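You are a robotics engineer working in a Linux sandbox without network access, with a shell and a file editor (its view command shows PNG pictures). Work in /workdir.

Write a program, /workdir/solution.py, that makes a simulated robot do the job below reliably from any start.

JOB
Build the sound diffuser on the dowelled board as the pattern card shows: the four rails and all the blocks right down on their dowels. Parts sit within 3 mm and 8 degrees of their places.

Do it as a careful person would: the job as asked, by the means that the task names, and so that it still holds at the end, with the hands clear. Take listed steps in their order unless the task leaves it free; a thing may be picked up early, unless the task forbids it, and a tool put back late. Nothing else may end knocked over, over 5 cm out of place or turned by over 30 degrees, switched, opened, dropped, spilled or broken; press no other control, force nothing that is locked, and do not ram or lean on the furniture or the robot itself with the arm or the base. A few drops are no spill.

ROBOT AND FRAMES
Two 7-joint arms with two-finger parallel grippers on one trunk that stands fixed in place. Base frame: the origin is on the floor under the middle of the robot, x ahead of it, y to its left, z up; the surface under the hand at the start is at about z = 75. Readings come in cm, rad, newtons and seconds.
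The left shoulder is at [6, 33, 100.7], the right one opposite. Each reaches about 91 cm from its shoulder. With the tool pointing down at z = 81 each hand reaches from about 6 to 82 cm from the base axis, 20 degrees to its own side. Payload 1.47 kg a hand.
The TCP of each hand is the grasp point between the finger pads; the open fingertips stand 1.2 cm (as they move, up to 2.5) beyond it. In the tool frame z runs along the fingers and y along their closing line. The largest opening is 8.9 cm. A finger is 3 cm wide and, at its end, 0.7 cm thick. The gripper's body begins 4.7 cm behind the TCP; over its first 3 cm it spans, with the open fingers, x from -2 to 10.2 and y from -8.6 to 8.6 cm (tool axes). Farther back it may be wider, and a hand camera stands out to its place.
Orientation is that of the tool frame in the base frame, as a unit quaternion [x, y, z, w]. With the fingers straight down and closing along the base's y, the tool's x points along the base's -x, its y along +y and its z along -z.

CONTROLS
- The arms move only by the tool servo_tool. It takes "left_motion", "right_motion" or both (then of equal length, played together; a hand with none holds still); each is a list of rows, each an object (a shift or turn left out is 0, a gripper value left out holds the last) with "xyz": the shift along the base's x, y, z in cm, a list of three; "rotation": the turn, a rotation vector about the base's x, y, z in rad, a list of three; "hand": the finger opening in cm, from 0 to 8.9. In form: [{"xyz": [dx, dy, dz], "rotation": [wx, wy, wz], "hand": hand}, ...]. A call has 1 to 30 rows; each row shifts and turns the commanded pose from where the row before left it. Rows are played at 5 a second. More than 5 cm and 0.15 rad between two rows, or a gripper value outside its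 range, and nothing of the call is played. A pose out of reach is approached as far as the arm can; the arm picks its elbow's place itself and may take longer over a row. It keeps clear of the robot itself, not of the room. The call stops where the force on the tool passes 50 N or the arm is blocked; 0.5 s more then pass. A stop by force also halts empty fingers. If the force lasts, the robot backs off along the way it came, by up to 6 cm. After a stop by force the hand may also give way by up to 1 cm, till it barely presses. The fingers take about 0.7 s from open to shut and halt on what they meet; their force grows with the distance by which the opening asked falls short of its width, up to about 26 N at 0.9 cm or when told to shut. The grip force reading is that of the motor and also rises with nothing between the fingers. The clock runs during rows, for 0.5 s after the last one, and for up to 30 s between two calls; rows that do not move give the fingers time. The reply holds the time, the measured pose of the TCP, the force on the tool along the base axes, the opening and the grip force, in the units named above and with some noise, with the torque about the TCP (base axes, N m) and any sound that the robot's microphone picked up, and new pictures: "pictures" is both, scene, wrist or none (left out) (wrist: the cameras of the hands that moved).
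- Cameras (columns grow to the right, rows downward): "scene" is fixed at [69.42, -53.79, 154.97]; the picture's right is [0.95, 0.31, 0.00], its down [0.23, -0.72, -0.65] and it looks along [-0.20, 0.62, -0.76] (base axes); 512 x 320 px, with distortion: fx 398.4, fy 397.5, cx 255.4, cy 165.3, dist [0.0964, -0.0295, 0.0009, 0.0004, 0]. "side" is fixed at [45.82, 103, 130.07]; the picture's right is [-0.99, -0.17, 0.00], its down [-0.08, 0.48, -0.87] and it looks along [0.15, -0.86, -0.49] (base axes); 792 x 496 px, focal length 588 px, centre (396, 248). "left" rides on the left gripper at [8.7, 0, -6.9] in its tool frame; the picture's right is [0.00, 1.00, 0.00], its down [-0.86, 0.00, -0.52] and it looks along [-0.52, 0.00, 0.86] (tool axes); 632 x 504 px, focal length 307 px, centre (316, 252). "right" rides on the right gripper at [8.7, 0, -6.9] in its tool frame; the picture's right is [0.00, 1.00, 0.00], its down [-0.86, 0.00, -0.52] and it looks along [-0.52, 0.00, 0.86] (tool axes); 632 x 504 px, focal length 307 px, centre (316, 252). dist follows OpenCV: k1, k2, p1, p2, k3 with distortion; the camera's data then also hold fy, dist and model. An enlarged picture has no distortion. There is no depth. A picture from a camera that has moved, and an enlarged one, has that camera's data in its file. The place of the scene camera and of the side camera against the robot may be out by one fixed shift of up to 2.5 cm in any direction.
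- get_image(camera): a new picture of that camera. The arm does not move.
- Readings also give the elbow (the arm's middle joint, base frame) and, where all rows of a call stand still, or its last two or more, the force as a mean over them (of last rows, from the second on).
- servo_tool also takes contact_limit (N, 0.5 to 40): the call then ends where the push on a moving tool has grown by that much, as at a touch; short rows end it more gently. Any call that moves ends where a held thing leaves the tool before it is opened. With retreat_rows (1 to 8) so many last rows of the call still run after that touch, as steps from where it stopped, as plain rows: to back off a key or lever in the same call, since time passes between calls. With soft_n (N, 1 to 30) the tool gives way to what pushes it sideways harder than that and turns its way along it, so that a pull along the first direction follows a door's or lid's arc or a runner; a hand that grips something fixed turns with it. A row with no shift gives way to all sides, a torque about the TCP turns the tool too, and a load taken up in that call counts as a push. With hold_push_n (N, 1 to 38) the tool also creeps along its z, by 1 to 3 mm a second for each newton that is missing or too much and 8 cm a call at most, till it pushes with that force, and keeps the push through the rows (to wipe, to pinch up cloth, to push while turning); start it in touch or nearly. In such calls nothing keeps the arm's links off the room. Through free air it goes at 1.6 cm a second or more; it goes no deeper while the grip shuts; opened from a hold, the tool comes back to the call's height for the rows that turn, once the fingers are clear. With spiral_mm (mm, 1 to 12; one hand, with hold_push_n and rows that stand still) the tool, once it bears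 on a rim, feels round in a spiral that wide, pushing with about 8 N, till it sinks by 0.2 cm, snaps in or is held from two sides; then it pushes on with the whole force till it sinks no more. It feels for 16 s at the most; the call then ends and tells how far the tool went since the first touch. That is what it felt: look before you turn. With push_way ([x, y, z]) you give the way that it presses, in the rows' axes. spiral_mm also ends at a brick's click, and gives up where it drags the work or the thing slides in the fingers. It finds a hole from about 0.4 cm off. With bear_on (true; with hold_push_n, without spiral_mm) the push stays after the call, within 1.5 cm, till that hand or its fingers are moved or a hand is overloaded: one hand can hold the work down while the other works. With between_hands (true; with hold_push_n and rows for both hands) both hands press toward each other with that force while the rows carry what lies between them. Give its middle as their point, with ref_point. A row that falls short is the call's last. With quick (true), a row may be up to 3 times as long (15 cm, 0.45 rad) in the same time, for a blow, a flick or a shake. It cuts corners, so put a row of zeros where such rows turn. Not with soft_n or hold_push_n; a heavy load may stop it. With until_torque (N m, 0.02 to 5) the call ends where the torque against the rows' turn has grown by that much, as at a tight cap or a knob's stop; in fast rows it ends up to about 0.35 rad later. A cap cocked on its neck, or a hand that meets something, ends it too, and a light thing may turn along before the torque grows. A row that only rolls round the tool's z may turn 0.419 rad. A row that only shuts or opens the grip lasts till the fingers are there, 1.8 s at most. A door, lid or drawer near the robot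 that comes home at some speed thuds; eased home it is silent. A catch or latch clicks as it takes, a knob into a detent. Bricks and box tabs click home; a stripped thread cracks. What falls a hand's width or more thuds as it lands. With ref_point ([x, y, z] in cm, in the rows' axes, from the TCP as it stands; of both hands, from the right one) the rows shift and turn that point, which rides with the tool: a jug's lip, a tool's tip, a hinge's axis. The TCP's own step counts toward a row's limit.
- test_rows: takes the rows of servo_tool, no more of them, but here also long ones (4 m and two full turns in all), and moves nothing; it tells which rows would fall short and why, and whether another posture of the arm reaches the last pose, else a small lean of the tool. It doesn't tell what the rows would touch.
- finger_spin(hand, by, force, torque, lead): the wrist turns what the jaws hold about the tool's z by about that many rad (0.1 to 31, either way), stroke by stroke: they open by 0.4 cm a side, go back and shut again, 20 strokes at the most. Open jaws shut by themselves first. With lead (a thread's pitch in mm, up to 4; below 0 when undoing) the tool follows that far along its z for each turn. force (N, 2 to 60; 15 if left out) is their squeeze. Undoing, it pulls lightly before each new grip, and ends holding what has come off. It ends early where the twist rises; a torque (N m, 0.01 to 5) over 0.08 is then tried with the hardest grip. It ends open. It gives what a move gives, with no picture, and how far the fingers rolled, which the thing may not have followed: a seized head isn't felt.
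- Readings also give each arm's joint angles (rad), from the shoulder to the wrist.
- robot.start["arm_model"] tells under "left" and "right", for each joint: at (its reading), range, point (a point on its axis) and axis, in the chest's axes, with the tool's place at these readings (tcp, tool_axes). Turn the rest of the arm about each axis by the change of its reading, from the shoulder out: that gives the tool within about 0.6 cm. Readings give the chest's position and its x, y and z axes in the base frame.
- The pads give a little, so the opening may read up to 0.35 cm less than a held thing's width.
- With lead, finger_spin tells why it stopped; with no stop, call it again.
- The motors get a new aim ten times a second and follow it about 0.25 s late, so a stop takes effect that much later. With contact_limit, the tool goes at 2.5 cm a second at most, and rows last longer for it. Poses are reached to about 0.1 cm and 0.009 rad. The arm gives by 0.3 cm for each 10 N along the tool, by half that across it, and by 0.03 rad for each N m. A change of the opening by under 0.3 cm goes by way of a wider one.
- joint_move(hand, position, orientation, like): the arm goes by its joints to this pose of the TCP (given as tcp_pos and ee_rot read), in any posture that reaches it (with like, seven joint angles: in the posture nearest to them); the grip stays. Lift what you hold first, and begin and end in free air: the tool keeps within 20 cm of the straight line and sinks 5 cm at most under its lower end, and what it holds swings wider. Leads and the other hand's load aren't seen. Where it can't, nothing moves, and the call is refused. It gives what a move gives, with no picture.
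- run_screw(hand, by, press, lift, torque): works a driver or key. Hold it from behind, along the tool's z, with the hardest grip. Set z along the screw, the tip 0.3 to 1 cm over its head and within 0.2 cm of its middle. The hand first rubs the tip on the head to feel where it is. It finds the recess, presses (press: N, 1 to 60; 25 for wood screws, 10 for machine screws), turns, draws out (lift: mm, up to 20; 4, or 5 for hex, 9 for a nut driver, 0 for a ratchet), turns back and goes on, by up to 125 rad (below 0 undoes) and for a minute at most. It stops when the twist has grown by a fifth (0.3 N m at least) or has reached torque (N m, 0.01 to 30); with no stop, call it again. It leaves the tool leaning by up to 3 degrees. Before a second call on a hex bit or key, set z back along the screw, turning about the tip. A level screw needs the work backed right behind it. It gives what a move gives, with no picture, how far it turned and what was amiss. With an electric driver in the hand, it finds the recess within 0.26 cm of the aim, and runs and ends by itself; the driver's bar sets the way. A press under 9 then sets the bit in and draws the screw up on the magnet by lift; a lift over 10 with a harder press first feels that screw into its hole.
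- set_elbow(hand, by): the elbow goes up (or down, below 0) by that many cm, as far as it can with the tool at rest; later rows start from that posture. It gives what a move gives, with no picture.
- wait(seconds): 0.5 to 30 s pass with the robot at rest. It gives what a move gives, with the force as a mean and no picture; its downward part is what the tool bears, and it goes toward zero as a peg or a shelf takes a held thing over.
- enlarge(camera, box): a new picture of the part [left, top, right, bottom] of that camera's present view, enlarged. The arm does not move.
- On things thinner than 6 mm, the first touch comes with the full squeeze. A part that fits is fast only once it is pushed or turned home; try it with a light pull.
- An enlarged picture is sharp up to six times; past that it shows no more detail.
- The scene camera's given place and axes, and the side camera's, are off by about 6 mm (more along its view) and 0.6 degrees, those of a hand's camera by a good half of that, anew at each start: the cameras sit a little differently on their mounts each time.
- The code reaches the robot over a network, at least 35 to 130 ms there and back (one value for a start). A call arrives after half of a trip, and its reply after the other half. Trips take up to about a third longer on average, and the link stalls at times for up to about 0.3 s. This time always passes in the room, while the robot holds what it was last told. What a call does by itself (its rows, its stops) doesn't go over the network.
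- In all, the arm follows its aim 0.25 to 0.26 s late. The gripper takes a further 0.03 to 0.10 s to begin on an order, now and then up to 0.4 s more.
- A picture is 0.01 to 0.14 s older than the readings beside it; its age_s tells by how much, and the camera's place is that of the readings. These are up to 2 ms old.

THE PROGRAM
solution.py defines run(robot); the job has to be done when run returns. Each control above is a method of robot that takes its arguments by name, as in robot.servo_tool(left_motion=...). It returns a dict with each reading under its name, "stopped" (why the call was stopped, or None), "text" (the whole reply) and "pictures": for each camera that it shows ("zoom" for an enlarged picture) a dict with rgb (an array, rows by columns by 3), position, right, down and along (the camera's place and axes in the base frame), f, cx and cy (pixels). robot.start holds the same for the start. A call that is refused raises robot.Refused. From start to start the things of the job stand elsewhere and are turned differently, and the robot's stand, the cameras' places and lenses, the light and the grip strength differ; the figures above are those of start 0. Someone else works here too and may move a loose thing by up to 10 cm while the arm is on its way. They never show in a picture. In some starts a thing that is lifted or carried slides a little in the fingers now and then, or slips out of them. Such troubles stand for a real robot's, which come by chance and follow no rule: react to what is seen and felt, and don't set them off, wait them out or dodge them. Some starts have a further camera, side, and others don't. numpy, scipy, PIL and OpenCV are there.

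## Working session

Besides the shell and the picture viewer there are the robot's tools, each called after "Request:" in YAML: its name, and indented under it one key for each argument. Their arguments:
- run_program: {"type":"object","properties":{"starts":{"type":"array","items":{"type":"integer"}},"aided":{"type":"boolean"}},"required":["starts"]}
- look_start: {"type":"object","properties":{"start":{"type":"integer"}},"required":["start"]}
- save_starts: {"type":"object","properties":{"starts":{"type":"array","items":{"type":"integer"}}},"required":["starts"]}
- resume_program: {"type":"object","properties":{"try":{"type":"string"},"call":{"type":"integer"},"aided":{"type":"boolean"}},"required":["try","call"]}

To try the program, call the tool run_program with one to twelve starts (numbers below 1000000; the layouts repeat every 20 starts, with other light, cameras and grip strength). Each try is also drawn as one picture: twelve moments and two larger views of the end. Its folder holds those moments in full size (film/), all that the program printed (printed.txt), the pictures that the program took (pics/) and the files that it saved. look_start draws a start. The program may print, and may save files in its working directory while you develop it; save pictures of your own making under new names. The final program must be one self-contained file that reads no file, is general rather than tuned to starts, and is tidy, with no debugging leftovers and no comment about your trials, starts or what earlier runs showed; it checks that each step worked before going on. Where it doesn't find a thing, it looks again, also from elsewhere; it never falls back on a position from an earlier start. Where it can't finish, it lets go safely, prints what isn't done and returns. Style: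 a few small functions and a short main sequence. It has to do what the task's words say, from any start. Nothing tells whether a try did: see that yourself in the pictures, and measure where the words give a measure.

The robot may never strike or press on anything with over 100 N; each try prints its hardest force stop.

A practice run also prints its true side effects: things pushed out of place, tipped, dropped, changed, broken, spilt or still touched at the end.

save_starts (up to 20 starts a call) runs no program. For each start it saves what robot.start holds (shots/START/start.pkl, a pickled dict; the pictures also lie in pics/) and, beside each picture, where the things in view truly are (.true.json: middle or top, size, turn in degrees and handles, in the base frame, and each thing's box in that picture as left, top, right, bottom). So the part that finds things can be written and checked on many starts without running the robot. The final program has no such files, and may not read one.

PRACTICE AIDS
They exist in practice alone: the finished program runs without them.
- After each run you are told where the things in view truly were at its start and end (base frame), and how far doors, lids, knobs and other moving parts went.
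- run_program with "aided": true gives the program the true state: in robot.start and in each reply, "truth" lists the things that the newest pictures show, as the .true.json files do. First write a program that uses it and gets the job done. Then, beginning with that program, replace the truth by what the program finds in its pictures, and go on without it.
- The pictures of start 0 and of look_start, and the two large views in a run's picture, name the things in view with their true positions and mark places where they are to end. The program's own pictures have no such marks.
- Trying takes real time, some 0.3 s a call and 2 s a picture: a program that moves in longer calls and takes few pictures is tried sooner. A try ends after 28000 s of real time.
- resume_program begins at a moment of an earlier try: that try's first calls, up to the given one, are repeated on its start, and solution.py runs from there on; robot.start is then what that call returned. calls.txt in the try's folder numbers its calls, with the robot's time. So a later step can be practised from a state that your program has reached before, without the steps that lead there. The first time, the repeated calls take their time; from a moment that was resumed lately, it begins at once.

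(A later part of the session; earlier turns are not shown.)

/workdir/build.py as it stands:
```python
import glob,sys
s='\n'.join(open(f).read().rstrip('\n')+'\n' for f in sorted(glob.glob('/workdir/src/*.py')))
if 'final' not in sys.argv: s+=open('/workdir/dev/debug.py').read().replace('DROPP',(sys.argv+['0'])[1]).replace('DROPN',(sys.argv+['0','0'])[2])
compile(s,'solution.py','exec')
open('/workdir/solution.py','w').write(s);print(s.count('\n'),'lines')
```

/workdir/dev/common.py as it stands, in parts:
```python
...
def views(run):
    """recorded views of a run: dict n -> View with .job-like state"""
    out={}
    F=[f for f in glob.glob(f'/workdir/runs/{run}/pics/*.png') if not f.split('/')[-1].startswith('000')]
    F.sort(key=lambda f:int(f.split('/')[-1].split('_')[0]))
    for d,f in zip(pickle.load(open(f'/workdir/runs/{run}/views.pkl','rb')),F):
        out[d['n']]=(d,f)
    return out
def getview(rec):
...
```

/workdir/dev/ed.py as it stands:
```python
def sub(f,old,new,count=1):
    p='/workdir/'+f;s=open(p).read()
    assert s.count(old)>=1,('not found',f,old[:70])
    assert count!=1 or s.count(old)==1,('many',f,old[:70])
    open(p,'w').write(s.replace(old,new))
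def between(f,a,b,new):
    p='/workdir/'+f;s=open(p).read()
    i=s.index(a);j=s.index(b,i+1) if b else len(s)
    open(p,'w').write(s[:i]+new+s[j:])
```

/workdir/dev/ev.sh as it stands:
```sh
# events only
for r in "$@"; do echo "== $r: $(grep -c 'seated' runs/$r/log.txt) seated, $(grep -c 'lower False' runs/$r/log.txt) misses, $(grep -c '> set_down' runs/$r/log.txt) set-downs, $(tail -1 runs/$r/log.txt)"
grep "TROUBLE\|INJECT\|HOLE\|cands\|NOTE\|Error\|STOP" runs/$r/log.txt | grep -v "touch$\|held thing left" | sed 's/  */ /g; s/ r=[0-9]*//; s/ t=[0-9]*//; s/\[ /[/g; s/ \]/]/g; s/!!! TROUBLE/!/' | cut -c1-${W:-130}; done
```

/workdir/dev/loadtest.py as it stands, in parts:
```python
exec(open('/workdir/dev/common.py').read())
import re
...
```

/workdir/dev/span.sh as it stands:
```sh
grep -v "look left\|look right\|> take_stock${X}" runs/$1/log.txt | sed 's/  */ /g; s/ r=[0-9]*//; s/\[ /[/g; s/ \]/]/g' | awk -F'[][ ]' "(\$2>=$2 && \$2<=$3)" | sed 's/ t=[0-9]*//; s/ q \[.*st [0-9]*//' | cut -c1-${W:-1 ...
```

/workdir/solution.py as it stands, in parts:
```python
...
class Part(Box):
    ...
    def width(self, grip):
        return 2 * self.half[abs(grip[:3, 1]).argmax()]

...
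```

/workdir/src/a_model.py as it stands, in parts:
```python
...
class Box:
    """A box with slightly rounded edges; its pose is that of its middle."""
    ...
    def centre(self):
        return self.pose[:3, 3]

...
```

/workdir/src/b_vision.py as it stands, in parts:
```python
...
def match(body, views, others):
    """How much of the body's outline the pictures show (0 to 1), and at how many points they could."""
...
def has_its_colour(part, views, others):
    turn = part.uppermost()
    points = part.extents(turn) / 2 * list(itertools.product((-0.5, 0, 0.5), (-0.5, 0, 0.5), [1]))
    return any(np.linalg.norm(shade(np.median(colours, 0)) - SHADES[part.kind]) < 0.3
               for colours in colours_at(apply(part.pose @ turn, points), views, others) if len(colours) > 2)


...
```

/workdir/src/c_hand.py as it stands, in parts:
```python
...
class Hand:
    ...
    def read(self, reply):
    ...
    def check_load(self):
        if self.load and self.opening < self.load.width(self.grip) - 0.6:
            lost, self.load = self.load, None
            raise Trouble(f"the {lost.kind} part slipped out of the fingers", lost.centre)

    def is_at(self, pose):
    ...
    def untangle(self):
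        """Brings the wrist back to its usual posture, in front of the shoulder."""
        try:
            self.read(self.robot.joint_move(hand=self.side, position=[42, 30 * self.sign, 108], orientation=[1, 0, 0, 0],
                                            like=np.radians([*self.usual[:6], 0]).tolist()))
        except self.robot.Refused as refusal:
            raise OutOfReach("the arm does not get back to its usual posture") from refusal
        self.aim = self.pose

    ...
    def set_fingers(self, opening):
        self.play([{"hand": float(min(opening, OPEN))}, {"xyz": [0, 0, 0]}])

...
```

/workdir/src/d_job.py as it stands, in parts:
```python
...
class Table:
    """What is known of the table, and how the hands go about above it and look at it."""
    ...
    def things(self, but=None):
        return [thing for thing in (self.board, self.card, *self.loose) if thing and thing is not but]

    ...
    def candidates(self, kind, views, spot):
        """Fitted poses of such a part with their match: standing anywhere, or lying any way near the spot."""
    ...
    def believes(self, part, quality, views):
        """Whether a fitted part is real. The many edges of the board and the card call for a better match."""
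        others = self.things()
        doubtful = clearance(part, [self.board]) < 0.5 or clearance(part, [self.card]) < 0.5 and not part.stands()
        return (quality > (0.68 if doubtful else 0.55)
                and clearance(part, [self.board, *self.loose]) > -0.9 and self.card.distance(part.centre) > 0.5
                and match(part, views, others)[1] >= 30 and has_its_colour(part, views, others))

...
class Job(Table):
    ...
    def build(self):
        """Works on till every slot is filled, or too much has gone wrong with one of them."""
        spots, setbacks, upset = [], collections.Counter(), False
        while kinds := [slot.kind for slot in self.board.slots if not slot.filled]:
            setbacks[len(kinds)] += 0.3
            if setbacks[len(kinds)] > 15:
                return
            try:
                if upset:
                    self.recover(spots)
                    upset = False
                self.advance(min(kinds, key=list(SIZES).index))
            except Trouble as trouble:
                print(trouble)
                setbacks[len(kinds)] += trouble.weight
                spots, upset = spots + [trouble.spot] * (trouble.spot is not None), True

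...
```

Request:
run_program:
  starts: [28,29,31,32,34,36]

```text
start 28: the program ran to its end; ended at 1036 s after 518 calls; force stops 0; side effects: none; picture: runs/020_start28/film.png
truly, at the start (base frame, cm): dowelled board middle [49.4, 19.4, 76.7], turned -90.0 degrees; edge rail middle [53.0, 36.7, 76.3], turned -1.0 degrees; edge rail middle [51.4, 32.9, 76.3], turned -3.0 degrees; edge rail middle [44.3, 5.0, 76.3], turned -11.0 degrees; edge rail middle [52.7, -0.9, 76.3], turned 4.0 degrees; short diffuser block middle [53.2, 58.3, 77.5], turned -10.0 degrees; short diffuser block middle [34.9, 34.1, 77.5], turned -107.0 degrees; short diffuser block middle [36.0, -5.3, 77.5], turned -78.0 degrees; short diffuser block middle [38.9, -15.7, 77.5], turned -108.0 degrees; middle diffuser block middle [36.4, 52.3, 78.8], turned -104.0 degrees; middle diffuser block middle [46.6, 42.7, 78.8], turned -70.0 degrees; middle diffuser block middle [46.3, -11.6, 78.8], turned -108.0 degrees; middle diffuser block middle [45.6, -21.8, 78.8], turned -14.0 degrees; long diffuser block middle [53.2, 50.3, 80.0], turned -103.0 degrees; long diffuser block middle [55.4, 42.6, 80.0], turned -108.0 degrees; long diffuser block middle [55.0, -7.1, 80.0], turned -109.0 degrees
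truly, at the end (base frame, cm): dowelled board middle [49.4, 19.5, 76.7], turned -90.0 degrees; edge rail middle [50.2, 9.9, 78.1], turned 0.0 degrees; edge rail middle [39.9, 18.7, 78.1], turned 90.0 degrees; edge rail middle [58.9, 20.3, 78.1], turned -90.0 degrees; edge rail middle [48.6, 28.9, 78.1], turned 180.0 degrees; short diffuser block middle [43.0, 21.6, 79.3], turned 89.0 degrees; short diffuser block middle [43.0, 13.0, 79.3], turned 0.0 degrees; short diffuser block middle [51.6, 17.3, 79.3], turned -180.0 degrees; short diffuser block middle [47.3, 25.9, 79.3], turned 0.0 degrees; middle diffuser block middle [47.3, 17.3, 80.5], turned 90.0 degrees; middle diffuser block middle [51.6, 21.6, 80.5], turned -90.0 degrees; middle diffuser block middle [55.9, 13.0, 80.5], turned -179.0 degrees; middle diffuser block middle [43.0, 25.9, 80.5], turned 180.0 degrees; long diffuser block middle [51.6, 25.9, 81.8], turned -1.0 degrees; long diffuser block middle [43.0, 17.3, 81.8], turned 0.0 degrees; long diffuser block middle [47.3, 13.0, 81.8], turned 0.0 degrees
The diffuser is built.

start 29: the program ran to its end; ended at 1273 s after 606 calls; force stops 0; side effects: none; picture: runs/020_start29/film.png
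truly, at the start (base frame, cm): dowelled board middle [47.7, 18.9, 76.7], turned -94.0 degrees; edge rail middle [51.9, 37.7, 76.3], turned 8.0 degrees; edge rail middle [51.8, 32.8, 76.3], turned 0.0 degrees; edge rail middle [54.1, 4.0, 76.3], turned 172.0 degrees; edge rail middle [53.3, -1.4, 76.3], turned -4.0 degrees; short diffuser block middle [35.4, 55.2, 77.5], turned -80.0 degrees; short diffuser block middle [37.7, 48.3, 77.5], turned -90.0 degrees; short diffuser block middle [42.0, -7.3, 77.5], turned -93.0 degrees; short diffuser block middle [50.9, -25.3, 77.5], turned -135.0 degrees; middle diffuser block middle [45.5, 51.8, 78.8], turned 18.0 degrees; middle diffuser block middle [46.4, 43.9, 78.8], turned -109.0 degrees; middle diffuser block middle [49.8, -7.1, 78.8], turned -86.0 degrees; middle diffuser block middle [39.1, -14.0, 78.8], turned -84.0 degrees; long diffuser block middle [53.7, 55.2, 80.0], turned -89.0 degrees; long diffuser block middle [55.8, 47.5, 80.0], turned -121.0 degrees; long diffuser block middle [57.8, -8.6, 80.0], turned -102.0 degrees
truly, at the end (base frame, cm): dowelled board middle [47.7, 18.9, 76.7], turned -94.0 degrees; edge rail middle [38.2, 18.7, 78.1], turned 86.0 degrees; edge rail middle [57.2, 19.1, 78.1], turned -94.0 degrees; edge rail middle [47.5, 28.4, 78.1], turned 176.0 degrees; edge rail middle [47.9, 9.4, 78.1], turned 176.0 degrees; short diffuser block middle [46.0, 25.5, 79.3], turned -93.0 degrees; short diffuser block middle [49.7, 16.6, 79.3], turned -4.0 degrees; short diffuser block middle [41.4, 21.5, 79.3], turned -4.0 degrees; short diffuser block middle [40.9, 12.9, 79.3], turned 176.0 degrees; middle diffuser block middle [45.4, 16.9, 80.5], turned -4.0 degrees; middle diffuser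 block middle [41.7, 25.7, 80.5], turned 86.0 degrees; middle diffuser block middle [50.0, 20.9, 80.5], turned -93.0 degrees; middle diffuser block middle [53.7, 12.0, 80.5], turned 175.0 degrees; long diffuser block middle [41.2, 17.1, 81.8], turned -4.0 degrees; long diffuser block middle [50.3, 25.2, 81.8], turned -4.0 degrees; long diffuser block middle [54.3, 20.6, 81.8], turned -4.0 degrees
the teal part slipped out of the fingers
the teal part slipped out of the fingers
The diffuser is built.

start 31: the program ran to its end; ended at 1050 s after 544 calls; force stops 0; side effects: none; picture: runs/020_start31/film.png
truly, at the start (base frame, cm): dowelled board middle [51.5, 13.0, 76.7], turned -90.0 degrees; edge rail middle [58.0, 33.0, 76.3], turned 0.0 degrees; edge rail middle [52.6, 27.8, 76.3], turned 7.0 degrees; edge rail middle [52.0, -0.1, 76.3], turned 2.0 degrees; edge rail middle [52.1, -6.3, 76.3], turned -7.0 degrees; short diffuser block middle [38.5, 49.5, 77.5], turned -88.0 degrees; short diffuser block middle [39.7, 38.6, 77.5], turned -65.0 degrees; short diffuser block middle [41.9, -18.0, 77.5], turned -85.0 degrees; short diffuser block middle [37.8, -24.5, 77.5], turned -94.0 degrees; middle diffuser block middle [48.2, 50.6, 78.8], turned -95.0 degrees; middle diffuser block middle [49.2, 38.9, 78.8], turned -137.0 degrees; middle diffuser block middle [49.0, -12.2, 78.8], turned -98.0 degrees; middle diffuser block middle [49.0, -18.5, 78.8], turned -93.0 degrees; long diffuser block middle [58.9, 55.5, 80.0], turned 164.0 degrees; long diffuser block middle [60.0, 38.3, 80.0], turned -108.0 degrees; long diffuser block middle [55.4, -14.0, 80.0], turned -88.0 degrees
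truly, at the end (base frame, cm): dowelled board middle [51.5, 13.0, 76.7], turned -90.0 degrees; edge rail middle [50.7, 22.5, 78.1], turned 0.0 degrees; edge rail middle [61.0, 13.8, 78.1], turned -90.0 degrees; edge rail middle [42.0, 12.2, 78.1], turned -90.0 degrees; edge rail middle [52.2, 3.6, 78.1], turned 0.0 degrees; short diffuser block middle [53.6, 10.9, 79.3], turned 90.0 degrees; short diffuser block middle [45.0, 6.6, 79.3], turned 0.0 degrees; short diffuser block middle [49.4, 19.5, 79.3], turned 0.0 degrees; short diffuser block middle [45.0, 15.2, 79.3], turned 90.0 degrees; middle diffuser block middle [49.3, 10.9, 80.5], turned 0.0 degrees; middle diffuser block middle [53.6, 15.2, 80.5], turned -90.0 degrees; middle diffuser block middle [57.9, 6.6, 80.5], turned 180.0 degrees; middle diffuser block middle [45.1, 19.5, 80.5], turned 90.0 degrees; long diffuser block middle [45.0, 10.9, 81.8], turned 0.0 degrees; long diffuser block middle [49.3, 6.6, 81.8], turned 179.0 degrees; long diffuser block middle [57.9, 15.2, 81.8], turned 90.0 degrees
The diffuser is built.

start 32: the program ran to its end; ended at 847 s after 427 calls; force stops 0; side effects: none; picture: runs/020_start32/film.png
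truly, at the start (base frame, cm): dowelled board middle [45.5, 28.9, 76.7], turned -91.0 degrees; edge rail middle [47.9, 47.3, 76.3], turned -3.0 degrees; edge rail middle [46.8, 42.8, 76.3], turned 0.0 degrees; edge rail middle [50.2, 13.2, 76.3], turned 0.0 degrees; edge rail middle [45.7, 9.0, 76.3], turned -1.0 degrees; short diffuser block middle [32.6, 61.5, 77.5], turned -71.0 degrees; short diffuser block middle [39.4, 53.9, 77.5], turned -69.0 degrees; short diffuser block middle [33.2, 2.8, 77.5], turned -93.0 degrees; short diffuser block middle [33.0, -4.3, 77.5], turned -104.0 degrees; middle diffuser block middle [41.6, 60.8, 78.8], turned -71.0 degrees; middle diffuser block middle [30.9, 46.0, 78.8], turned -118.0 degrees; middle diffuser block middle [32.1, 10.4, 78.8], turned -103.0 degrees; middle diffuser block middle [40.7, -6.9, 78.8], turned -117.0 degrees; long diffuser block middle [48.6, 65.1, 80.0], turned -68.0 degrees; long diffuser block middle [49.0, 57.5, 80.0], turned -103.0 degrees; long diffuser block middle [53.9, 1.5, 80.0], turned -102.0 degrees
truly, at the end (base frame, cm): dowelled board middle [45.5, 28.9, 76.7], turned -91.0 degrees; edge rail middle [54.9, 29.6, 78.1], turned -91.0 degrees; edge rail middle [46.1, 19.4, 78.1], turned -1.0 degrees; edge rail middle [44.8, 38.4, 78.1], turned -1.0 degrees; edge rail middle [36.0, 28.2, 78.1], turned -91.0 degrees; short diffuser block middle [38.9, 22.6, 79.3], turned 89.0 degrees; short diffuser block middle [47.6, 26.8, 79.3], turned -1.0 degrees; short diffuser block middle [39.0, 31.2, 79.3], turned -1.0 degrees; short diffuser block middle [43.4, 35.4, 79.3], turned 0.0 degrees; middle diffuser block middle [47.7, 31.0, 80.5], turned 179.0 degrees; middle diffuser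 block middle [39.1, 35.5, 80.5], turned -1.0 degrees; middle diffuser block middle [43.3, 26.8, 80.5], turned 89.0 degrees; middle diffuser block middle [51.8, 22.4, 80.5], turned -1.0 degrees; long diffuser block middle [43.2, 22.5, 81.8], turned 89.0 degrees; long diffuser block middle [51.9, 31.0, 81.8], turned 89.0 degrees; long diffuser block middle [39.0, 26.9, 81.8], turned 0.0 degrees
The diffuser is built.

start 34: the program ran to its end; ended at 905 s after 460 calls; force stops 0; side effects: none; picture: runs/020_start34/film.png
truly, at the start (base frame, cm): dowelled board middle [44.6, 18.8, 76.7], turned -84.0 degrees; edge rail middle [44.8, 37.9, 76.3], turned 6.0 degrees; edge rail middle [46.8, 32.8, 76.3], turned 0.0 degrees; edge rail middle [44.6, 5.0, 76.3], turned 1.0 degrees; edge rail middle [48.2, -0.4, 76.3], turned 2.0 degrees; short diffuser block middle [32.9, 53.7, 77.5], turned 18.0 degrees; short diffuser block middle [31.1, 39.7, 77.5], turned -114.0 degrees; short diffuser block middle [31.9, -3.4, 77.5], turned -68.0 degrees; short diffuser block middle [30.7, -14.2, 77.5], turned -60.0 degrees; middle diffuser block middle [41.7, 55.2, 78.8], turned -91.0 degrees; middle diffuser block middle [41.7, 43.9, 78.8], turned -80.0 degrees; middle diffuser block middle [40.5, -7.7, 78.8], turned -80.0 degrees; middle diffuser block middle [41.3, -19.8, 78.8], turned -85.0 degrees; long diffuser block middle [47.8, 54.3, 80.0], turned -96.0 degrees; long diffuser block middle [48.7, 47.5, 80.0], turned -93.0 degrees; long diffuser block middle [49.3, -6.5, 80.0], turned -97.0 degrees
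truly, at the end (base frame, cm): dowelled board middle [44.6, 18.8, 76.7], turned -84.0 degrees; edge rail middle [53.9, 20.7, 78.1], turned -84.0 degrees; edge rail middle [35.2, 17.0, 78.1], turned 96.0 degrees; edge rail middle [42.7, 28.2, 78.1], turned -174.0 degrees; edge rail middle [46.5, 9.5, 78.1], turned 6.0 degrees; short diffuser block middle [47.0, 16.9, 79.3], turned 97.0 degrees; short diffuser block middle [38.9, 11.7, 79.3], turned -174.0 degrees; short diffuser block middle [37.9, 20.3, 79.3], turned 96.0 degrees; short diffuser block middle [41.7, 25.0, 79.3], turned 5.0 degrees; middle diffuser block middle [42.7, 16.5, 80.5], turned 97.0 degrees; middle diffuser block middle [37.4, 24.5, 80.5], turned -173.0 degrees; middle diffuser block middle [46.5, 21.2, 80.5], turned 7.0 degrees; middle diffuser block middle [51.7, 13.2, 80.5], turned -84.0 degrees; long diffuser block middle [43.2, 12.2, 81.8], turned -173.0 degrees; long diffuser block middle [46.0, 25.5, 81.8], turned -174.0 degrees; long diffuser block middle [50.7, 21.7, 81.8], turned 7.0 degrees
The diffuser is built.

start 36: the program ran to its end; ended at 1305 s after 606 calls; force stops 0; side effects: none; picture: runs/020_start36/film.png
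truly, at the start (base frame, cm): dowelled board middle [49.4, 17.6, 76.7], turned -97.0 degrees; edge rail middle [51.0, 36.6, 76.3], turned 4.0 degrees; edge rail middle [50.1, 32.5, 76.3], turned 1.0 degrees; edge rail middle [52.8, 2.8, 76.3], turned -3.0 degrees; edge rail middle [50.2, -1.1, 76.3], turned -2.0 degrees; short diffuser block middle [37.6, 54.4, 77.5], turned -138.0 degrees; short diffuser block middle [36.4, 45.2, 77.5], turned -103.0 degrees; short diffuser block middle [37.7, -5.9, 77.5], turned -90.0 degrees; short diffuser block middle [36.5, -22.0, 77.5], turned 30.0 degrees; middle diffuser block middle [44.8, 52.4, 78.8], turned -91.0 degrees; middle diffuser block middle [35.3, 35.2, 78.8], turned -102.0 degrees; middle diffuser block middle [45.4, -7.0, 78.8], turned -101.0 degrees; middle diffuser block middle [48.2, -15.8, 78.8], turned -57.0 degrees; long diffuser block middle [53.7, 51.2, 80.0], turned 125.0 degrees; long diffuser block middle [55.6, 43.5, 80.0], turned -93.0 degrees; long diffuser block middle [55.6, -8.4, 80.0], turned -103.0 degrees
truly, at the end (base frame, cm): dowelled board middle [49.4, 17.6, 76.7], turned -97.0 degrees; edge rail middle [49.8, 27.1, 78.1], turned -7.0 degrees; edge rail middle [58.9, 17.3, 78.1], turned -97.0 degrees; edge rail middle [39.9, 18.0, 78.1], turned -97.0 degrees; edge rail middle [49.0, 8.1, 78.1], turned 173.0 degrees; short diffuser block middle [51.3, 15.2, 79.3], turned -7.0 degrees; short diffuser block middle [42.2, 12.0, 79.3], turned 83.0 degrees; short diffuser block middle [43.3, 20.6, 79.3], turned 83.0 degrees; short diffuser block middle [48.1, 24.3, 79.3], turned 83.0 degrees; middle diffuser block middle [47.0, 15.8, 80.5], turned -97.0 degrees; middle diffuser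 block middle [43.8, 24.8, 80.5], turned -97.0 degrees; middle diffuser block middle [51.8, 19.5, 80.5], turned 173.0 degrees; middle diffuser block middle [55.0, 10.5, 80.5], turned 173.0 degrees; long diffuser block middle [52.4, 23.8, 81.8], turned -8.0 degrees; long diffuser block middle [46.5, 11.5, 81.8], turned -7.0 degrees; long diffuser block middle [42.7, 16.3, 81.8], turned -7.0 degrees
the hand met something on its way
the teal part slipped out of the fingers
the teal part slipped out of the fingers
the brown part is not where it was
the brown part slipped out of the fingers
the hand met something on its way
The diffuser is built.
```

```bash
cd /workdir && W=150 bash dev/ev.sh 020_start{28,29,31,32,34,36}
```

```text
== 020_start28: 20 seated, 1 misses, 6 set-downs, [518 t=1036 r=1676] end
[28] HOLE 0.86 12 orange@[36.54 52.21 78.75] [166.2 0. 180.]
[28] HOLE 0.86 12 orange@[46.3 -11.65 78.75] [161.5 0. 180.]
[28] HOLE 0.86 12 cream@[35.02 34.14 77.5] [163.3 0. 180.]
[28] HOLE 0.86 12 brown@[68.06 40.86 81.25] [-140.8 0. -180.]
[28] HOLE 0.86 12 teal@[54.96 -7.15 80.] [161.1 0. 180.]
[28] HOLE 0.86 12 orange@[45.62 -21.84 78.75] [165.9 0. 180.]
[28] HOLE 0.86 12 brown@[63.72 -11.41 81.25] [-156.7 0. -180.]
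[28] HOLE 0.86 12 cream@[35.98 -5.27 77.5] [-168.5 0. 180.]
[28] HOLE 0.86 12 brown@[72.02 47.92 81.25] [-165.9 0. -180.]
[28] HOLE 0.86 12 cream@[38.9 -15.75 77.5] [162.6 0. 180.]
[28] HOLE 0.86 12 orange@[46.65 42.6 78.75] [-159.8 0. -180.]
[28] HOLE 0.86 12 brown@[62.6 -19.45 81.25] [144.1 0. 180.]
[28] HOLE 0.86 12 teal@[53.79 -17.7 80.] [-168.1 0. -180.]
[28] HOLE 0.86 12 teal@[53.27 50.18 80.] [167.8 0. 180.]
[28] HOLE 0.86 12 teal@[55.52 42.46 80.] [161.5 0. 180.]
[28] HOLE 0.86 12 cream@[53.28 58.15 77.5] [169.9 0. -180.]
== 020_start29: 20 seated, 0 misses, 10 set-downs, [606 t=1273 r=1980] end
[28] HOLE 0.86 12 brown@[64.43 51.82 81.25] [-163.4 0. -180.]
[28] HOLE 0.86 12 cream@[37.67 48.24 77.5] [178.9 0. 180.]
[28] HOLE 0.86 12 cream@[41.98 -7.38 77.5] [176.7 0. 180.]
[28] HOLE 0.86 12 brown@[72.13 40.14 81.25] [-147.9 0. -180.]
[28] HOLE 0.86 12 orange@[46.38 43.83 78.75] [160.3 0. 180.]
[28] HOLE 0.86 12 cream@[35.36 55.12 77.5] [-170.3 0. -180.]
[28] HOLE 0.86 12 orange@[49.77 -7.1 78.75] [-175.5 0. -180.]
[28] HOLE 0.86 12 teal@[53.59 55.1 80.] [-178.6 0. -180.]
[28] HOLE 0.86 12 teal@[55.74 47.39 80.] [148.4 0. 180.]
[28] HOLE 0.86 12 orange@[39.09 -14.03 78.75] [-173.8 0. 180.]
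[28] HOLE 0.86 12 cream@[50.89 -25.39 77.5] [135.1 0. 180.]
[28] HOLE 0.86 12 brown@[74.49 -1.8 81.25] [-154. 0. 180.]
[28] HOLE 0.86 12 brown@[71.77 -16.46 81.25] [146.7 0. -180.]
[28] HOLE 0.86 12 teal@[57.7 -8.69 80.] [166.8 0. -180.]
[28] HOLE 0.86 12 orange@[45.52 51.7 78.75] [-162. 0. -180.]
[28] HOLE 0.86 12 teal@[58.65 -15.37 80.] [-159.4 0. -180.]
[343] ! the teal part slipped out of the fingers [50.7 -0.59 85.45]
[354] cands teal ['0.87[50.6 -0.7 80.][0. 0. 1.]', '0.86[50.6 -0.7 80.][0. 0. 1.]', '0.86[50.6 -0.7 80.][0. 0. 1.]']
[354] HOLE 0.86 5 teal@[50.65 -0.72 80.] [110.2 0. 180.]
[363] ! the teal part slipped out of the fingers [50.09 0.97 95.81]
[373] cands teal ['0.98[42.6 1.4 77.1][1. 0. 0.]', '0.98[42.6 1.4 77.1][1. 0. 0.]', '0.98[42.6 1.4 77.1][1. 0. 0.]']
[373] HOLE 0.86 5 teal@[42.6 1.36 77.06] [-24.2 90. 0.]
[373] HOLE 0.86 5 teal@[42.6 1.36 77.06] [-24.2 -90. 0.]
[393] HOLE 0.02 1 teal@[42.94 -3.61 80.] [-24. 0. 0.]
== 020_start31: 20 seated, 1 misses, 8 set-downs, [544 t=1050 r=1744] end
[28] HOLE 0.86 12 brown@[73.14 -5.92 81.25] [-151.6 0. -180.]
[28] HOLE 0.86 12 orange@[49.24 38.95 78.75] [-138. 0. -180.]
[28] HOLE 0.86 12 cream@[41.88 -17.88 77.5] [-174.5 0. 180.]
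[28] HOLE 0.86 12 orange@[48.15 50.7 78.75] [175.9 0. 180.]
[28] HOLE 0.86 12 cream@[39.75 38.69 77.5] [-155.4 0. -180.]
[28] HOLE 0.86 12 brown@[69.1 40.33 81.25] [176.2 0. 180.]
[28] HOLE 0.86 12 teal@[58.86 55.53 80.] [164. 0. 180.]
[28] HOLE 0.86 12 cream@[38.53 49.63 77.5] [-177.9 0. -180.]
[28] HOLE 0.86 12 teal@[55.37 -13.87 80.] [-177.8 0. -180.]
[28] HOLE 0.86 12 teal@[59.99 38.28 80.] [162.7 0. 180.]
[28] HOLE 0.86 12 brown@[73.31 49.85 81.25] [-153.6 0. -180.]
[28] HOLE 0.86 12 orange@[48.92 -12.15 78.75] [173.1 0. 180.]
[28] HOLE 0.86 12 brown@[60.32 -22.54 81.25] [147.9 0. -180.]
[28] HOLE 0.86 12 orange@[48.92 -18.42 78.75] [176.6 0. 180.]
[28] HOLE 0.86 12 cream@[37.78 -24.39 77.5] [176.1 0. 180.]
[28] HOLE 0.86 12 teal@[52.86 -25.3 80.] [-179.2 0. -180.]
== 020_start32: 20 seated, 0 misses, 1 set-downs, [427 t=847 r=1483] end
[28] HOLE 0.86 12 teal@[48.14 -6.72 80.] [175.4 0. 180.]
[28] HOLE 0.86 12 orange@[30.9 45.97 78.75] [152. 0. -180.]
[28] HOLE 0.86 12 brown@[66.82 12.61 81.25] [-148.6 0. 180.]
[28] HOLE 0.86 12 orange@[40.74 -6.87 78.75] [153.7 0. -180.]
[28] HOLE 0.86 12 orange@[32.11 10.47 78.75] [166.8 0. 180.]
[28] HOLE 0.86 12 teal@[48.92 57.57 80.] [166.7 0. 180.]
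[28] HOLE 0.86 12 teal@[54. 1.56 80.] [169. 0. 180.]
[28] HOLE 0.86 12 cream@[33.05 -4.28 77.5] [166.1 0. -180.]
[28] HOLE 0.86 12 brown@[65.18 56.21 81.25] [-145. 0. -180.]
[28] HOLE 0.86 12 brown@[57.87 58.29 81.25] [156.1 0. 180.]
[28] HOLE 0.86 12 brown@[67.52 0.15 81.25] [-176.2 0. -180.]
[28] HOLE 0.86 12 cream@[32.57 61.51 77.5] [-160.8 0. 180.]
[28] HOLE 0.86 12 cream@[39.42 53.88 77.5] [-158.7 0. -180.]
[28] HOLE 0.86 12 orange@[41.63 60.8 78.75] [-160.5 0. -180.]
[28] HOLE 0.86 12 teal@[48.52 65.15 80.] [-157.3 0. 180.]
[28] HOLE 0.86 12 cream@[33.2 2.9 77.5] [177.4 0. 180.]
== 020_start34: 20 seated, 0 misses, 3 set-downs, [460 t=905 r=1571] end
[28] HOLE 0.86 12 cream@[30.69 -14.17 77.5] [-150.2 0. -180.]
[28] HOLE 0.86 12 cream@[31.9 -3.32 77.5] [-157.9 0. -180.]
[28] HOLE 0.86 12 orange@[40.48 -7.61 78.75] [-169.7 0. -180.]
[28] HOLE 0.86 12 brown@[64.32 4.51 81.25] [138.8 0. 180.]
[28] HOLE 0.86 12 orange@[41.29 -19.73 78.75] [-174.3 0. 180.]
[28] HOLE 0.86 12 teal@[49.25 -6.4 80.] [173.3 0. 180.]
[28] HOLE 0.86 12 cream@[31.13 39.76 77.5] [155.8 0. 180.]
[28] HOLE 0.86 12 orange@[41.76 44. 78.75] [-170.4 0. 180.]
[28] HOLE 0.86 12 cream@[32.99 53.77 77.5] [-162.2 0. -180.]
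[28] HOLE 0.86 12 brown@[65.21 42.52 81.25] [169.8 0. 180.]
[28] HOLE 0.86 12 brown@[56.14 43.76 81.25] [162.4 0. 180.]
[28] HOLE 0.86 12 brown@[66.82 -11.34 81.25] [159. 0. 180.]
[28] HOLE 0.86 12 orange@[41.72 55.24 78.75] [178.7 0. 180.]
[28] HOLE 0.86 12 teal@[48.76 47.51 80.] [176.7 0. 180.]
[28] HOLE 0.86 12 teal@[47.8 54.32 80.] [174.2 0. 180.]
[28] HOLE 0.86 12 teal@[48.3 -15.29 80.] [-160.6 0. -180.]
== 020_start36: 20 seated, 0 misses, 8 set-downs, [606 t=1305 r=2045] end
[28] HOLE 0.86 12 orange@[44.76 52.38 78.75] [179.7 0. 180.]
[28] HOLE 0.86 12 orange@[35.25 35.2 78.75] [167.7 0. 180.]
[28] HOLE 0.86 12 brown@[63.94 45.31 81.25] [-158.4 0. -180.]
[28] HOLE 0.86 12 teal@[55.6 43.34 80.] [177.1 0. 180.]
[28] HOLE 0.86 12 cream@[37.62 54.45 77.5] [-138.5 0. -180.]
[28] HOLE 0.86 12 cream@[36.38 45.15 77.5] [166.4 0. -180.]
[28] HOLE 0.86 12 brown@[69.05 55.39 81.25] [-140. 0. -180.]
[28] HOLE 0.86 12 teal@[53.68 51.05 80.] [-144.4 0. -180.]
[28] HOLE 0.86 12 teal@[55.43 -8.37 80.] [166.9 0. 180.]
[28] HOLE 0.86 12 orange@[45.31 -7.09 78.75] [169.7 0. 180.]
[28] HOLE 0.86 12 brown@[67.12 -6.39 81.25] [167.1 0. 180.]
[28] HOLE 0.86 12 cream@[37.59 -5.94 77.5] [179.7 0. -180.]
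[28] HOLE 0.86 12 cream@[36.41 -22.1 77.5] [-149.8 0. -180.]
[28] HOLE 0.86 12 orange@[48.13 -15.85 78.75] [-146.9 0. -180.]
[28] HOLE 0.86 12 brown@[67.08 -17.11 81.25] [163.5 0. 180.]
[92] ! the hand met something on its way [49.98 -1.16 80.41]
[104] cands orange ['0.89[48.3 -15.8 78.8][0. 0. 1.]', '0.88[35.6 34.7 78.8][0. 0. 1.]', '0.86[50.8 -7. 78.8][0. 0. 1.]']
[104] cands teal ['0.85[56.8 -15.6 80.][0. 0. 1.]', '0.85[56.8 -15.6 80.][0. 0. 1.]', '0.85[56.8 -15.6 80.][0. 0. 1.]']
[104] HOLE 0.86 5 orange@[50.78 -7. 78.75] [162. 0. 180.]
[104] HOLE 0.86 5 teal@[56.76 -15.57 80.] [-155.4 0. -180.]
[302] ! the teal part slipped out of the fingers [53.69 50.97 95.35]
[312] cands teal ['0.94[49.2 44.9 77.1][1. 0. 0.]', '0.94[49.2 44.9 77.1][1. 0. 0.]', '0.94[49.2 44.9 77.1][1. 0. 0.]']
[312] HOLE 0.86 5 teal@[49.22 44.92 77.06] [35.5 90. 0.]
[312] HOLE 0.86 5 teal@[49.22 44.92 77.06] [35.5 -90. 0.]
[335] ! the teal part slipped out of the fingers [46.39 36.93 87.51]
[346] cands teal ['0.93[46.2 36.9 77.1][1. 0. 0.]', '0.93[46.2 36.9 77.1][1. 0. 0.]', '0.93[46.2 36.9 77.1][1. 0. 0.]']
[346] HOLE 0.86 5 teal@[46.22 36.89 77.06] [-99.6 90. 0.]
[346] HOLE 0.86 5 teal@[46.22 36.89 77.06] [-99.6 -90. 0.]
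[474] ! the brown part is not where it was [67.64 -7.71 81.25]
[485] cands brown ['0.78[67.3 -6.5 81.2][0. 0. 1.]', '0.76[67.3 -6.5 81.2][0. 0. 1.]', '0.68[57. -1.9 81.2][0. 0. 1.]']
[485] HOLE 0.86 5 brown@[67.25 -6.5 81.25] [-103.6 0. -180.]
[549] ! the brown part slipped out of the fingers [69.08 55.66 87.45]
[550] ! the hand met something on its way [68.79 55.4 93.11]
[561] cands brown ['0.94[69.1 55.4 81.2][0. 0. 1.]', '0.94[69.1 55.4 81.2][0. 0. 1.]', '0.94[69.1 55.4 81.2][0. 0. 1.]']
[561] HOLE 0.86 5 brown@[69.08 55.42 81.25] [-140.6 0. -180.]
```

View /workdir/runs/020_start36/film.png

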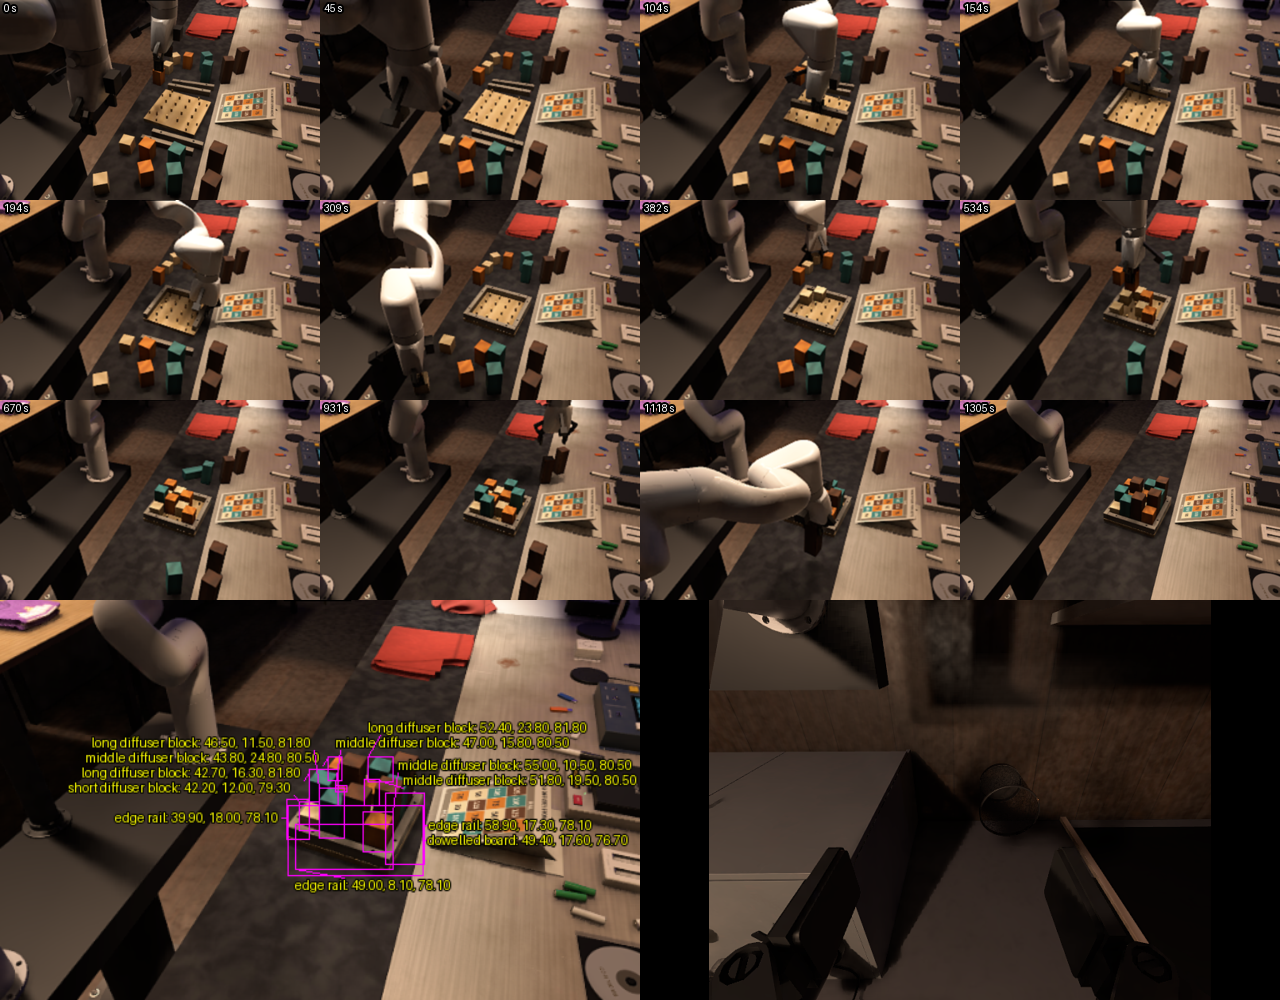

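```bash
cd /workdir && sed -i 's/grep -v "touch\$\\|held thing left"/grep -v "touch$\\|held thing left\\|HOLE 0.86"/' dev/ev.sh && bash dev/span.sh 020_start36 84 112 | grep -v HOLE; echo ....; bash dev/span.sh 020_start36 540 552;  echo ....; bash dev/span.sh 020_start36 470 476
```

```text
[84] < lower True high -0.04 entry 2.6 off [0.02 -0.02] turn [0. 0.1 -0.4] aside [0.12 -0.02]
[86] move l [58.93 17.23 92.79] [82.5 -0.2 0.1] err [-0.08 -0.06 0.02] [0. 0. 0.] F [0. -0.5 0.1] o 2.41 
[87] seated rail 0.93 dz -0.02
[87] > pick rail@[50.06 -1.1 76.3] [-2.1 0. 0.] left [0. 0. 2.6] [0. 0. 0.] 
[89] move l [50.06 -1.1 92.78] [-2.1 0. 0.] err [-0.08 0.05 -0.02] [0.34 -0.01 0.03] F [-0.4 0.3 0.] o 8.86 
[90] fit rail 1.00 [50.07 -1.14 76.3] [-2. 0. 0.] moved [0.01 -0.04 0.] [0.1 0. 0.]
[91] move l [50.07 -1.14 83.4] [-2. 0. 0.] err [-0.21 0.07 0.1] [0.46 0.11 0.2] F [0.5 0.3 -0.1] o 2.35 6
[92] STOP stopped in row 2 (left hand): touch
[92] move l [50.07 -1.14 78.9] [-2. 0. 0.] err [-0.09 -0.02 1.51] [0.34 -0.01 -0.03] F [-0.2 0. 0.1] o 2.35 6
[92] !!! TROUBLE the hand met something on its way [49.98 -1.16 80.41]
[92] > recover ([49.98 -1.16 80.41]) 
[92] > look_around [49.98 -1.16 80.41] 
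[93] move l [49.98 -1.16 92.78] [-2. 0. 0.] err [0.16 -0.02 -0.04] [0.34 -0.01 0.09] F [-0.2 0.6 0.2] o 2.35 
[94] move l [28. 50. 108.] [90. 0. 0.] err [0.03 0.08 0.01] [-0.24 0.08 0.16] F [0.7 -0.6 -0.5] o 8.85 
[95] move r [49.98 -5.16 108.] [90. 0. 0.] err [-0.05 0.02 -0.03] [0.08 0.24 -0.32] F [1.3 0. 0.6] o 8.87 
[97] move r [34.98 -1.16 108.] [180. 25. 0.] err [-0.04 0.04 -0.07] [-0.04 -0.07 -0.36] F [0.2 0.7 -0.8] o 8.87 
[99] move r [43.98 -1.16 108.] [180. 20. 0.] err [-0.16 -0.01 -0.04] [-0.19 0.08 -0.27] F [0.3 0.2 -0.2] o 8.87 
[101] move r [55.98 -1.16 108.] [180. 5. 0.] err [0.09 -0.03 -0.02] [-0.09 0.07 -0.46] F [-0.4 0.4 0.5] o 8.87 
[103] move r [49.98 2.84 108.] [-90. 0. 0.] err [0.03 -0.01 0.05] [0.08 -0.24 -0.32] F [0. -0.5 0.4] o 8.87 
[104] cands orange ['0.89[48.3 -15.8 78.8][0. 0. 1.]', '0.88[35.6 34.7 78.8][0. 0. 1.]', '0.86[50.8 -7. 78.8][0. 0. 1.]']
[104] cands teal ['0.85[56.8 -15.6 80.][0. 0. 1.]', '0.85[56.8 -15.6 80.][0. 0. 1.]', '0.85[56.8 -15.6 80.][0. 0. 1.]']
[104] < take_stock [0, 0, 0, 0, 0]
[104] > pick rail@[50.27 -1.22 76.3] [-2. 0. 0.] left [-4. 0. 1.8] [0. 0. 0.] 
[105] move r [28. -50. 108.] [-90. 0. 0.] err [-0.12 -0.06 -0.05] [0.24 -0.24 -0.4] F [-1. 0.6 0.8] o 8.87 
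[107] move l [46.27 -1.08 92.78] [-2. 0. 0.] err [0.1 -0.05 0.07] [0.46 -0.12 0.37] F [0. 0.1 0.4] o 8.85 
[108] fit rail 0.99 [50.09 -1.11 76.3] [-2. 0. 0.] moved [-0.18 0.1 0.] [-0. 0. 0.]
[109] move l [46.09 -0.97 82.6] [-2. 0. 0.] err [0.04 -0.02 -0.07] [0.46 -0.12 0.53] F [0. 0.2 0.4] o 2.47 6
[110] move l [46.09 -0.97 78.1] [-2. 0. 0.] err [0.04 -0.05 -0.01] [0.46 -0.12 0.53] F [-1.2 1. 0.2] o 2.47 6
[111] > seat slot rail [0.8 -9.5] [0. 0. 0.] [180. 0. 0.] 
[112] move l [46.11 -1. 92.13] [-2. 0. 0.] err [-0.03 0.07 0.01] [0.23 0.23 0.41] F [-0.1 0.1 -0.7] o 1.59 
....
[540] move l [51.06 10.93 93.99] [172.2 -1.1 0.2] err [-0.15 0.03 0.14] [-0. -0. -0.] F [0.4 -0.1 0.2] o 5.39 
[541] seated brown 0.93 dz -0.11
[541] > move_aside brown@[69.11 55.37 81.25] [40.8 0. 0.] 
[541] > pick brown@[69.11 55.37 81.25] [40.8 0. 0.] left [-0.31 0. 5.41] [180. 15. 0.] 
[543] move l [67.99 54.4 95.51] [-139.2 15. 0.] err [0.11 -0.1 -0.11] [0.08 -0.19 0.39] F [0.2 0.1 0.4] o 8.91 
[544] fit brown 0.92 [69.07 55.56 81.25] [39.2 0. 0.] moved [0.1 0.17 0.] [-1.7 0. 0.]
[545] move l [67.93 54.62 91.01] [-140.8 15. 0.] err [0.05 0.05 -0.06] [-0.04 -0.14 -0.06] F [0.6 1.2 0.2] o 5.38 6
[546] move l [68.83 55.36 86.66] [-140.8 15. 0.] err [-0.03 0.03 0.08] [-0.04 -0.14 -0.06] F [-0.1 -0.5 -0.3] o 5.38 6
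[547] > set_down left 
[548] place brown@[55.43 35.56 81.25] [39.1 0. 0.] hand [55.18 35.35 86.77] [-140.9 15.1 0.]
[549] !!! TROUBLE the brown part slipped out of the fingers [69.08 55.66 87.45]
[549] move l [68.82 55.37 93.01] [-140.8 15. 0.] err [0. 0.09 -0.04] [-0.04 -0.14 -0.06] F [0.9 0.8 0.7] o 3.08 
[549] > recover ([69.08 55.66 87.45]) 
[549] > look_around [69.08 55.66 87.45] 
[550] STOP stopped in row 2 (left hand): the held thing left the tool; the commanded pose is now the measured one
[550] move l [68.82 55.42 94.14] [-140.8 15. 0.] err [-0.03 -0.02 -1.03] [0.11 -0.21 -0.05] F [0.6 -0.1 0.7] o 0.0 
[550] !!! TROUBLE the hand met something on its way [68.79 55.4 93.11]
[550] > recover ([69.08 55.66 87.45], [68.79 55.4 93.11]) 
[550] > look_around [68.79 55.4 93.11] 
[551] move l [68.79 55.4 94.14] [-140.8 15. 0.] err [-0.05 -0.01 -0.16] [-0.04 -0.14 -0.06] F [0.3 -0.2 0.3] o 0.0 
[552] move l [64.95 50.28 108.] [90. 0. 0.] err [0.13 0.03 0.01] [0. 0. 0.] F [-0.6 -0.3 0.3] o 8.89 
....
[470] > pick brown@[56.83 -1.94 81.25] [-18.9 0. 0.] left [0. 0. 5.25] [90. 0. 0.] 
[471] move r [28. -50. 108.] [-90. 0. 0.] err [-0.05 0.02 -0.09] [0.16 -0.16 -0.32] F [-0.6 -0.5 0.] o 8.89 
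[473] move l [56.83 -1.94 95.5] [71.1 0. 0.] err [-0.11 0. 0.04] [-0.31 -0.36 0.32] F [0.7 0.3 0.2] o 8.84 
[474] fit brown 0.95 [56.74 -1.93 81.25] [-19. 0. 0.] moved [-0.08 -0.02 0.] [-0.1 0. 0.]
[474] fit brown 0.16 [67.81 -7.65 81.25] [-11.5 0. 0.] moved [0.16 0.09 0.] [-2.3 0. 0.]
[474] !!! TROUBLE the brown part is not where it was [67.64 -7.71 81.25]
[474] > recover ([67.64 -7.71 81.25]) 
[474] > look_around [67.64 -7.71 81.25] 
[475] move l [28. 50. 108.] [90. 0. 0.] err [-0.09 0.23 0.04] [-0. -0.32 0.16] F [0.3 -0.5 0.4] o 8.84 
[476] move r [63.86 -13.02 108.] [90. 0. 0.] err [0. 0.12 -0.22] [0. 0.16 -0.4] F [0.2 0.2 0.3] o 8.86 
```

```bash
cd /workdir && python3 - <<'E'
exec(open('dev/ed.py').read())
sub('src/c_hand.py','''            lost, self.load = self.load, None
''','''            lost, self.load = self.load, None
            self.set_fingers(lost.width(self.grip) + 0.8)
''')
sub('src/d_job.py','''        spots, setbacks, upset = [], collections.Counter(), False
''','''        spots, setbacks, upset = [], collections.Counter(), True
''')
E
grep -n "take_stock\|cands" runs/020_start36/log.txt | head -4 | cut -c1-200; awk 'length>120{print FILENAME": "FNR": "length}' src/*.py; python3 -m pyflakes solution.py 2>&1 | head
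python3 dev/mo.py 0.62 4 1 020_start36:22,24,26,28
```

```text
36:[28 t=54 r=65] > take_stock [12] 
52:[28 t=54 r=133] < take_stock [0, 0, 0, 1, 0]
151:[104 t=227 r=380] > take_stock [5] [49.98 -1.16 80.41] 
152:[104 t=227 r=399]    cands orange ['0.89[ 48.3 -15.8  78.8][0. 0. 1.]', '0.88[35.6 34.7 78.8][0. 0. 1.]', '0.86[50.8 -7.  78.8][0. 0. 1.]']
src/c_hand.py: 122: 121
python3.13: No module named pyflakes
```

View /workdir/pics/a.png

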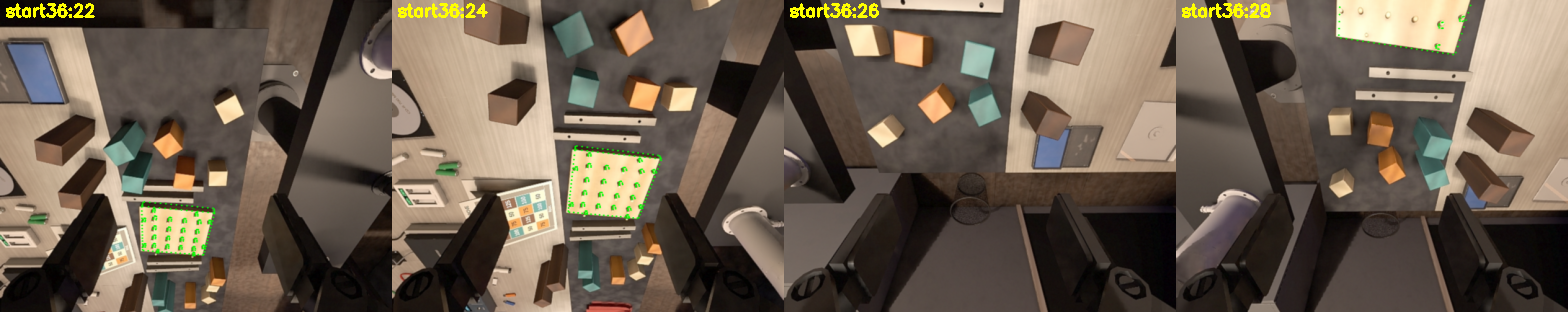

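```bash
cd /workdir && cat > /tmp/w.py <<'E'
exec(open('/workdir/dev/common.py').read())
R=views('020_start36');ks=sorted(R)
last=getview(R[ks[ks.index(28)+1]])
V=[getview(R[n]) for n in ks if n<=28]
M={}
for n in ks: M[R[n][0]['side']]=R[n][0]['mount']
for v in V: v.camera.mount=M[v.d['side']]
V=V[:4]+V[5:]
j=Table.__new__(Table);j.board=last.board;j.card=Box(last.d['card'],(21,19,9));j.loose=[]
for q,p in j.candidates('teal',V,None): print('%.2f'%q,p.centre.round(1),j.believes(p,q,V),has_its_colour(p,V,j.things()),match(p,V,j.things()))
E
python3 /tmp/w.py
```

```text
0.81 [53.7 51.1 80. ] True True (0.8061251489534265, 294)
0.88 [55.6 43.3 80. ] True True (0.8766819306534447, 292)
0.77 [55.4 -8.4 80. ] True True (0.7687681697354447, 328)
0.50 [ 56.6 -15.7  80. ] False True (0.4983244176618144, 244)
0.38 [75.  20.1 80. ] False False (0.3793453640558503, 165)
0.67 [64.  45.3 80. ] False False (0.670887338888386, 322)
0.27 [67.9 -5.6 80. ] False False (0.2687956185903362, 293)
0.31 [75.6 33.6 80. ] False False (0.30997219698337636, 202)
0.58 [ 67.1 -17.1  80. ] False False (0.5844954761059981, 284)
0.36 [69.6 56.6 80. ] False False (0.3608956956091871, 197)
```

```bash
cd /workdir && python3 - <<'E'
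exec(open('dev/ed.py').read())
sub('src/c_hand.py','''        try:
            self.read(self.robot.joint_move(hand=self.side, position=[42, 30 * self.sign, 108], orientation=[1, 0, 0, 0],
                                            like=np.radians([*self.usual[:6], 0]).tolist()))
''','''        try:
            self.read(self.robot.joint_move(hand=self.side, like=np.radians([*self.usual[:6], 0]).tolist(),
                                            position=[42, 30 * self.sign, 108], orientation=[1, 0, 0, 0]))
''')
E
python3 build.py && cp -r src src_021
```

```text
1560 lines
```

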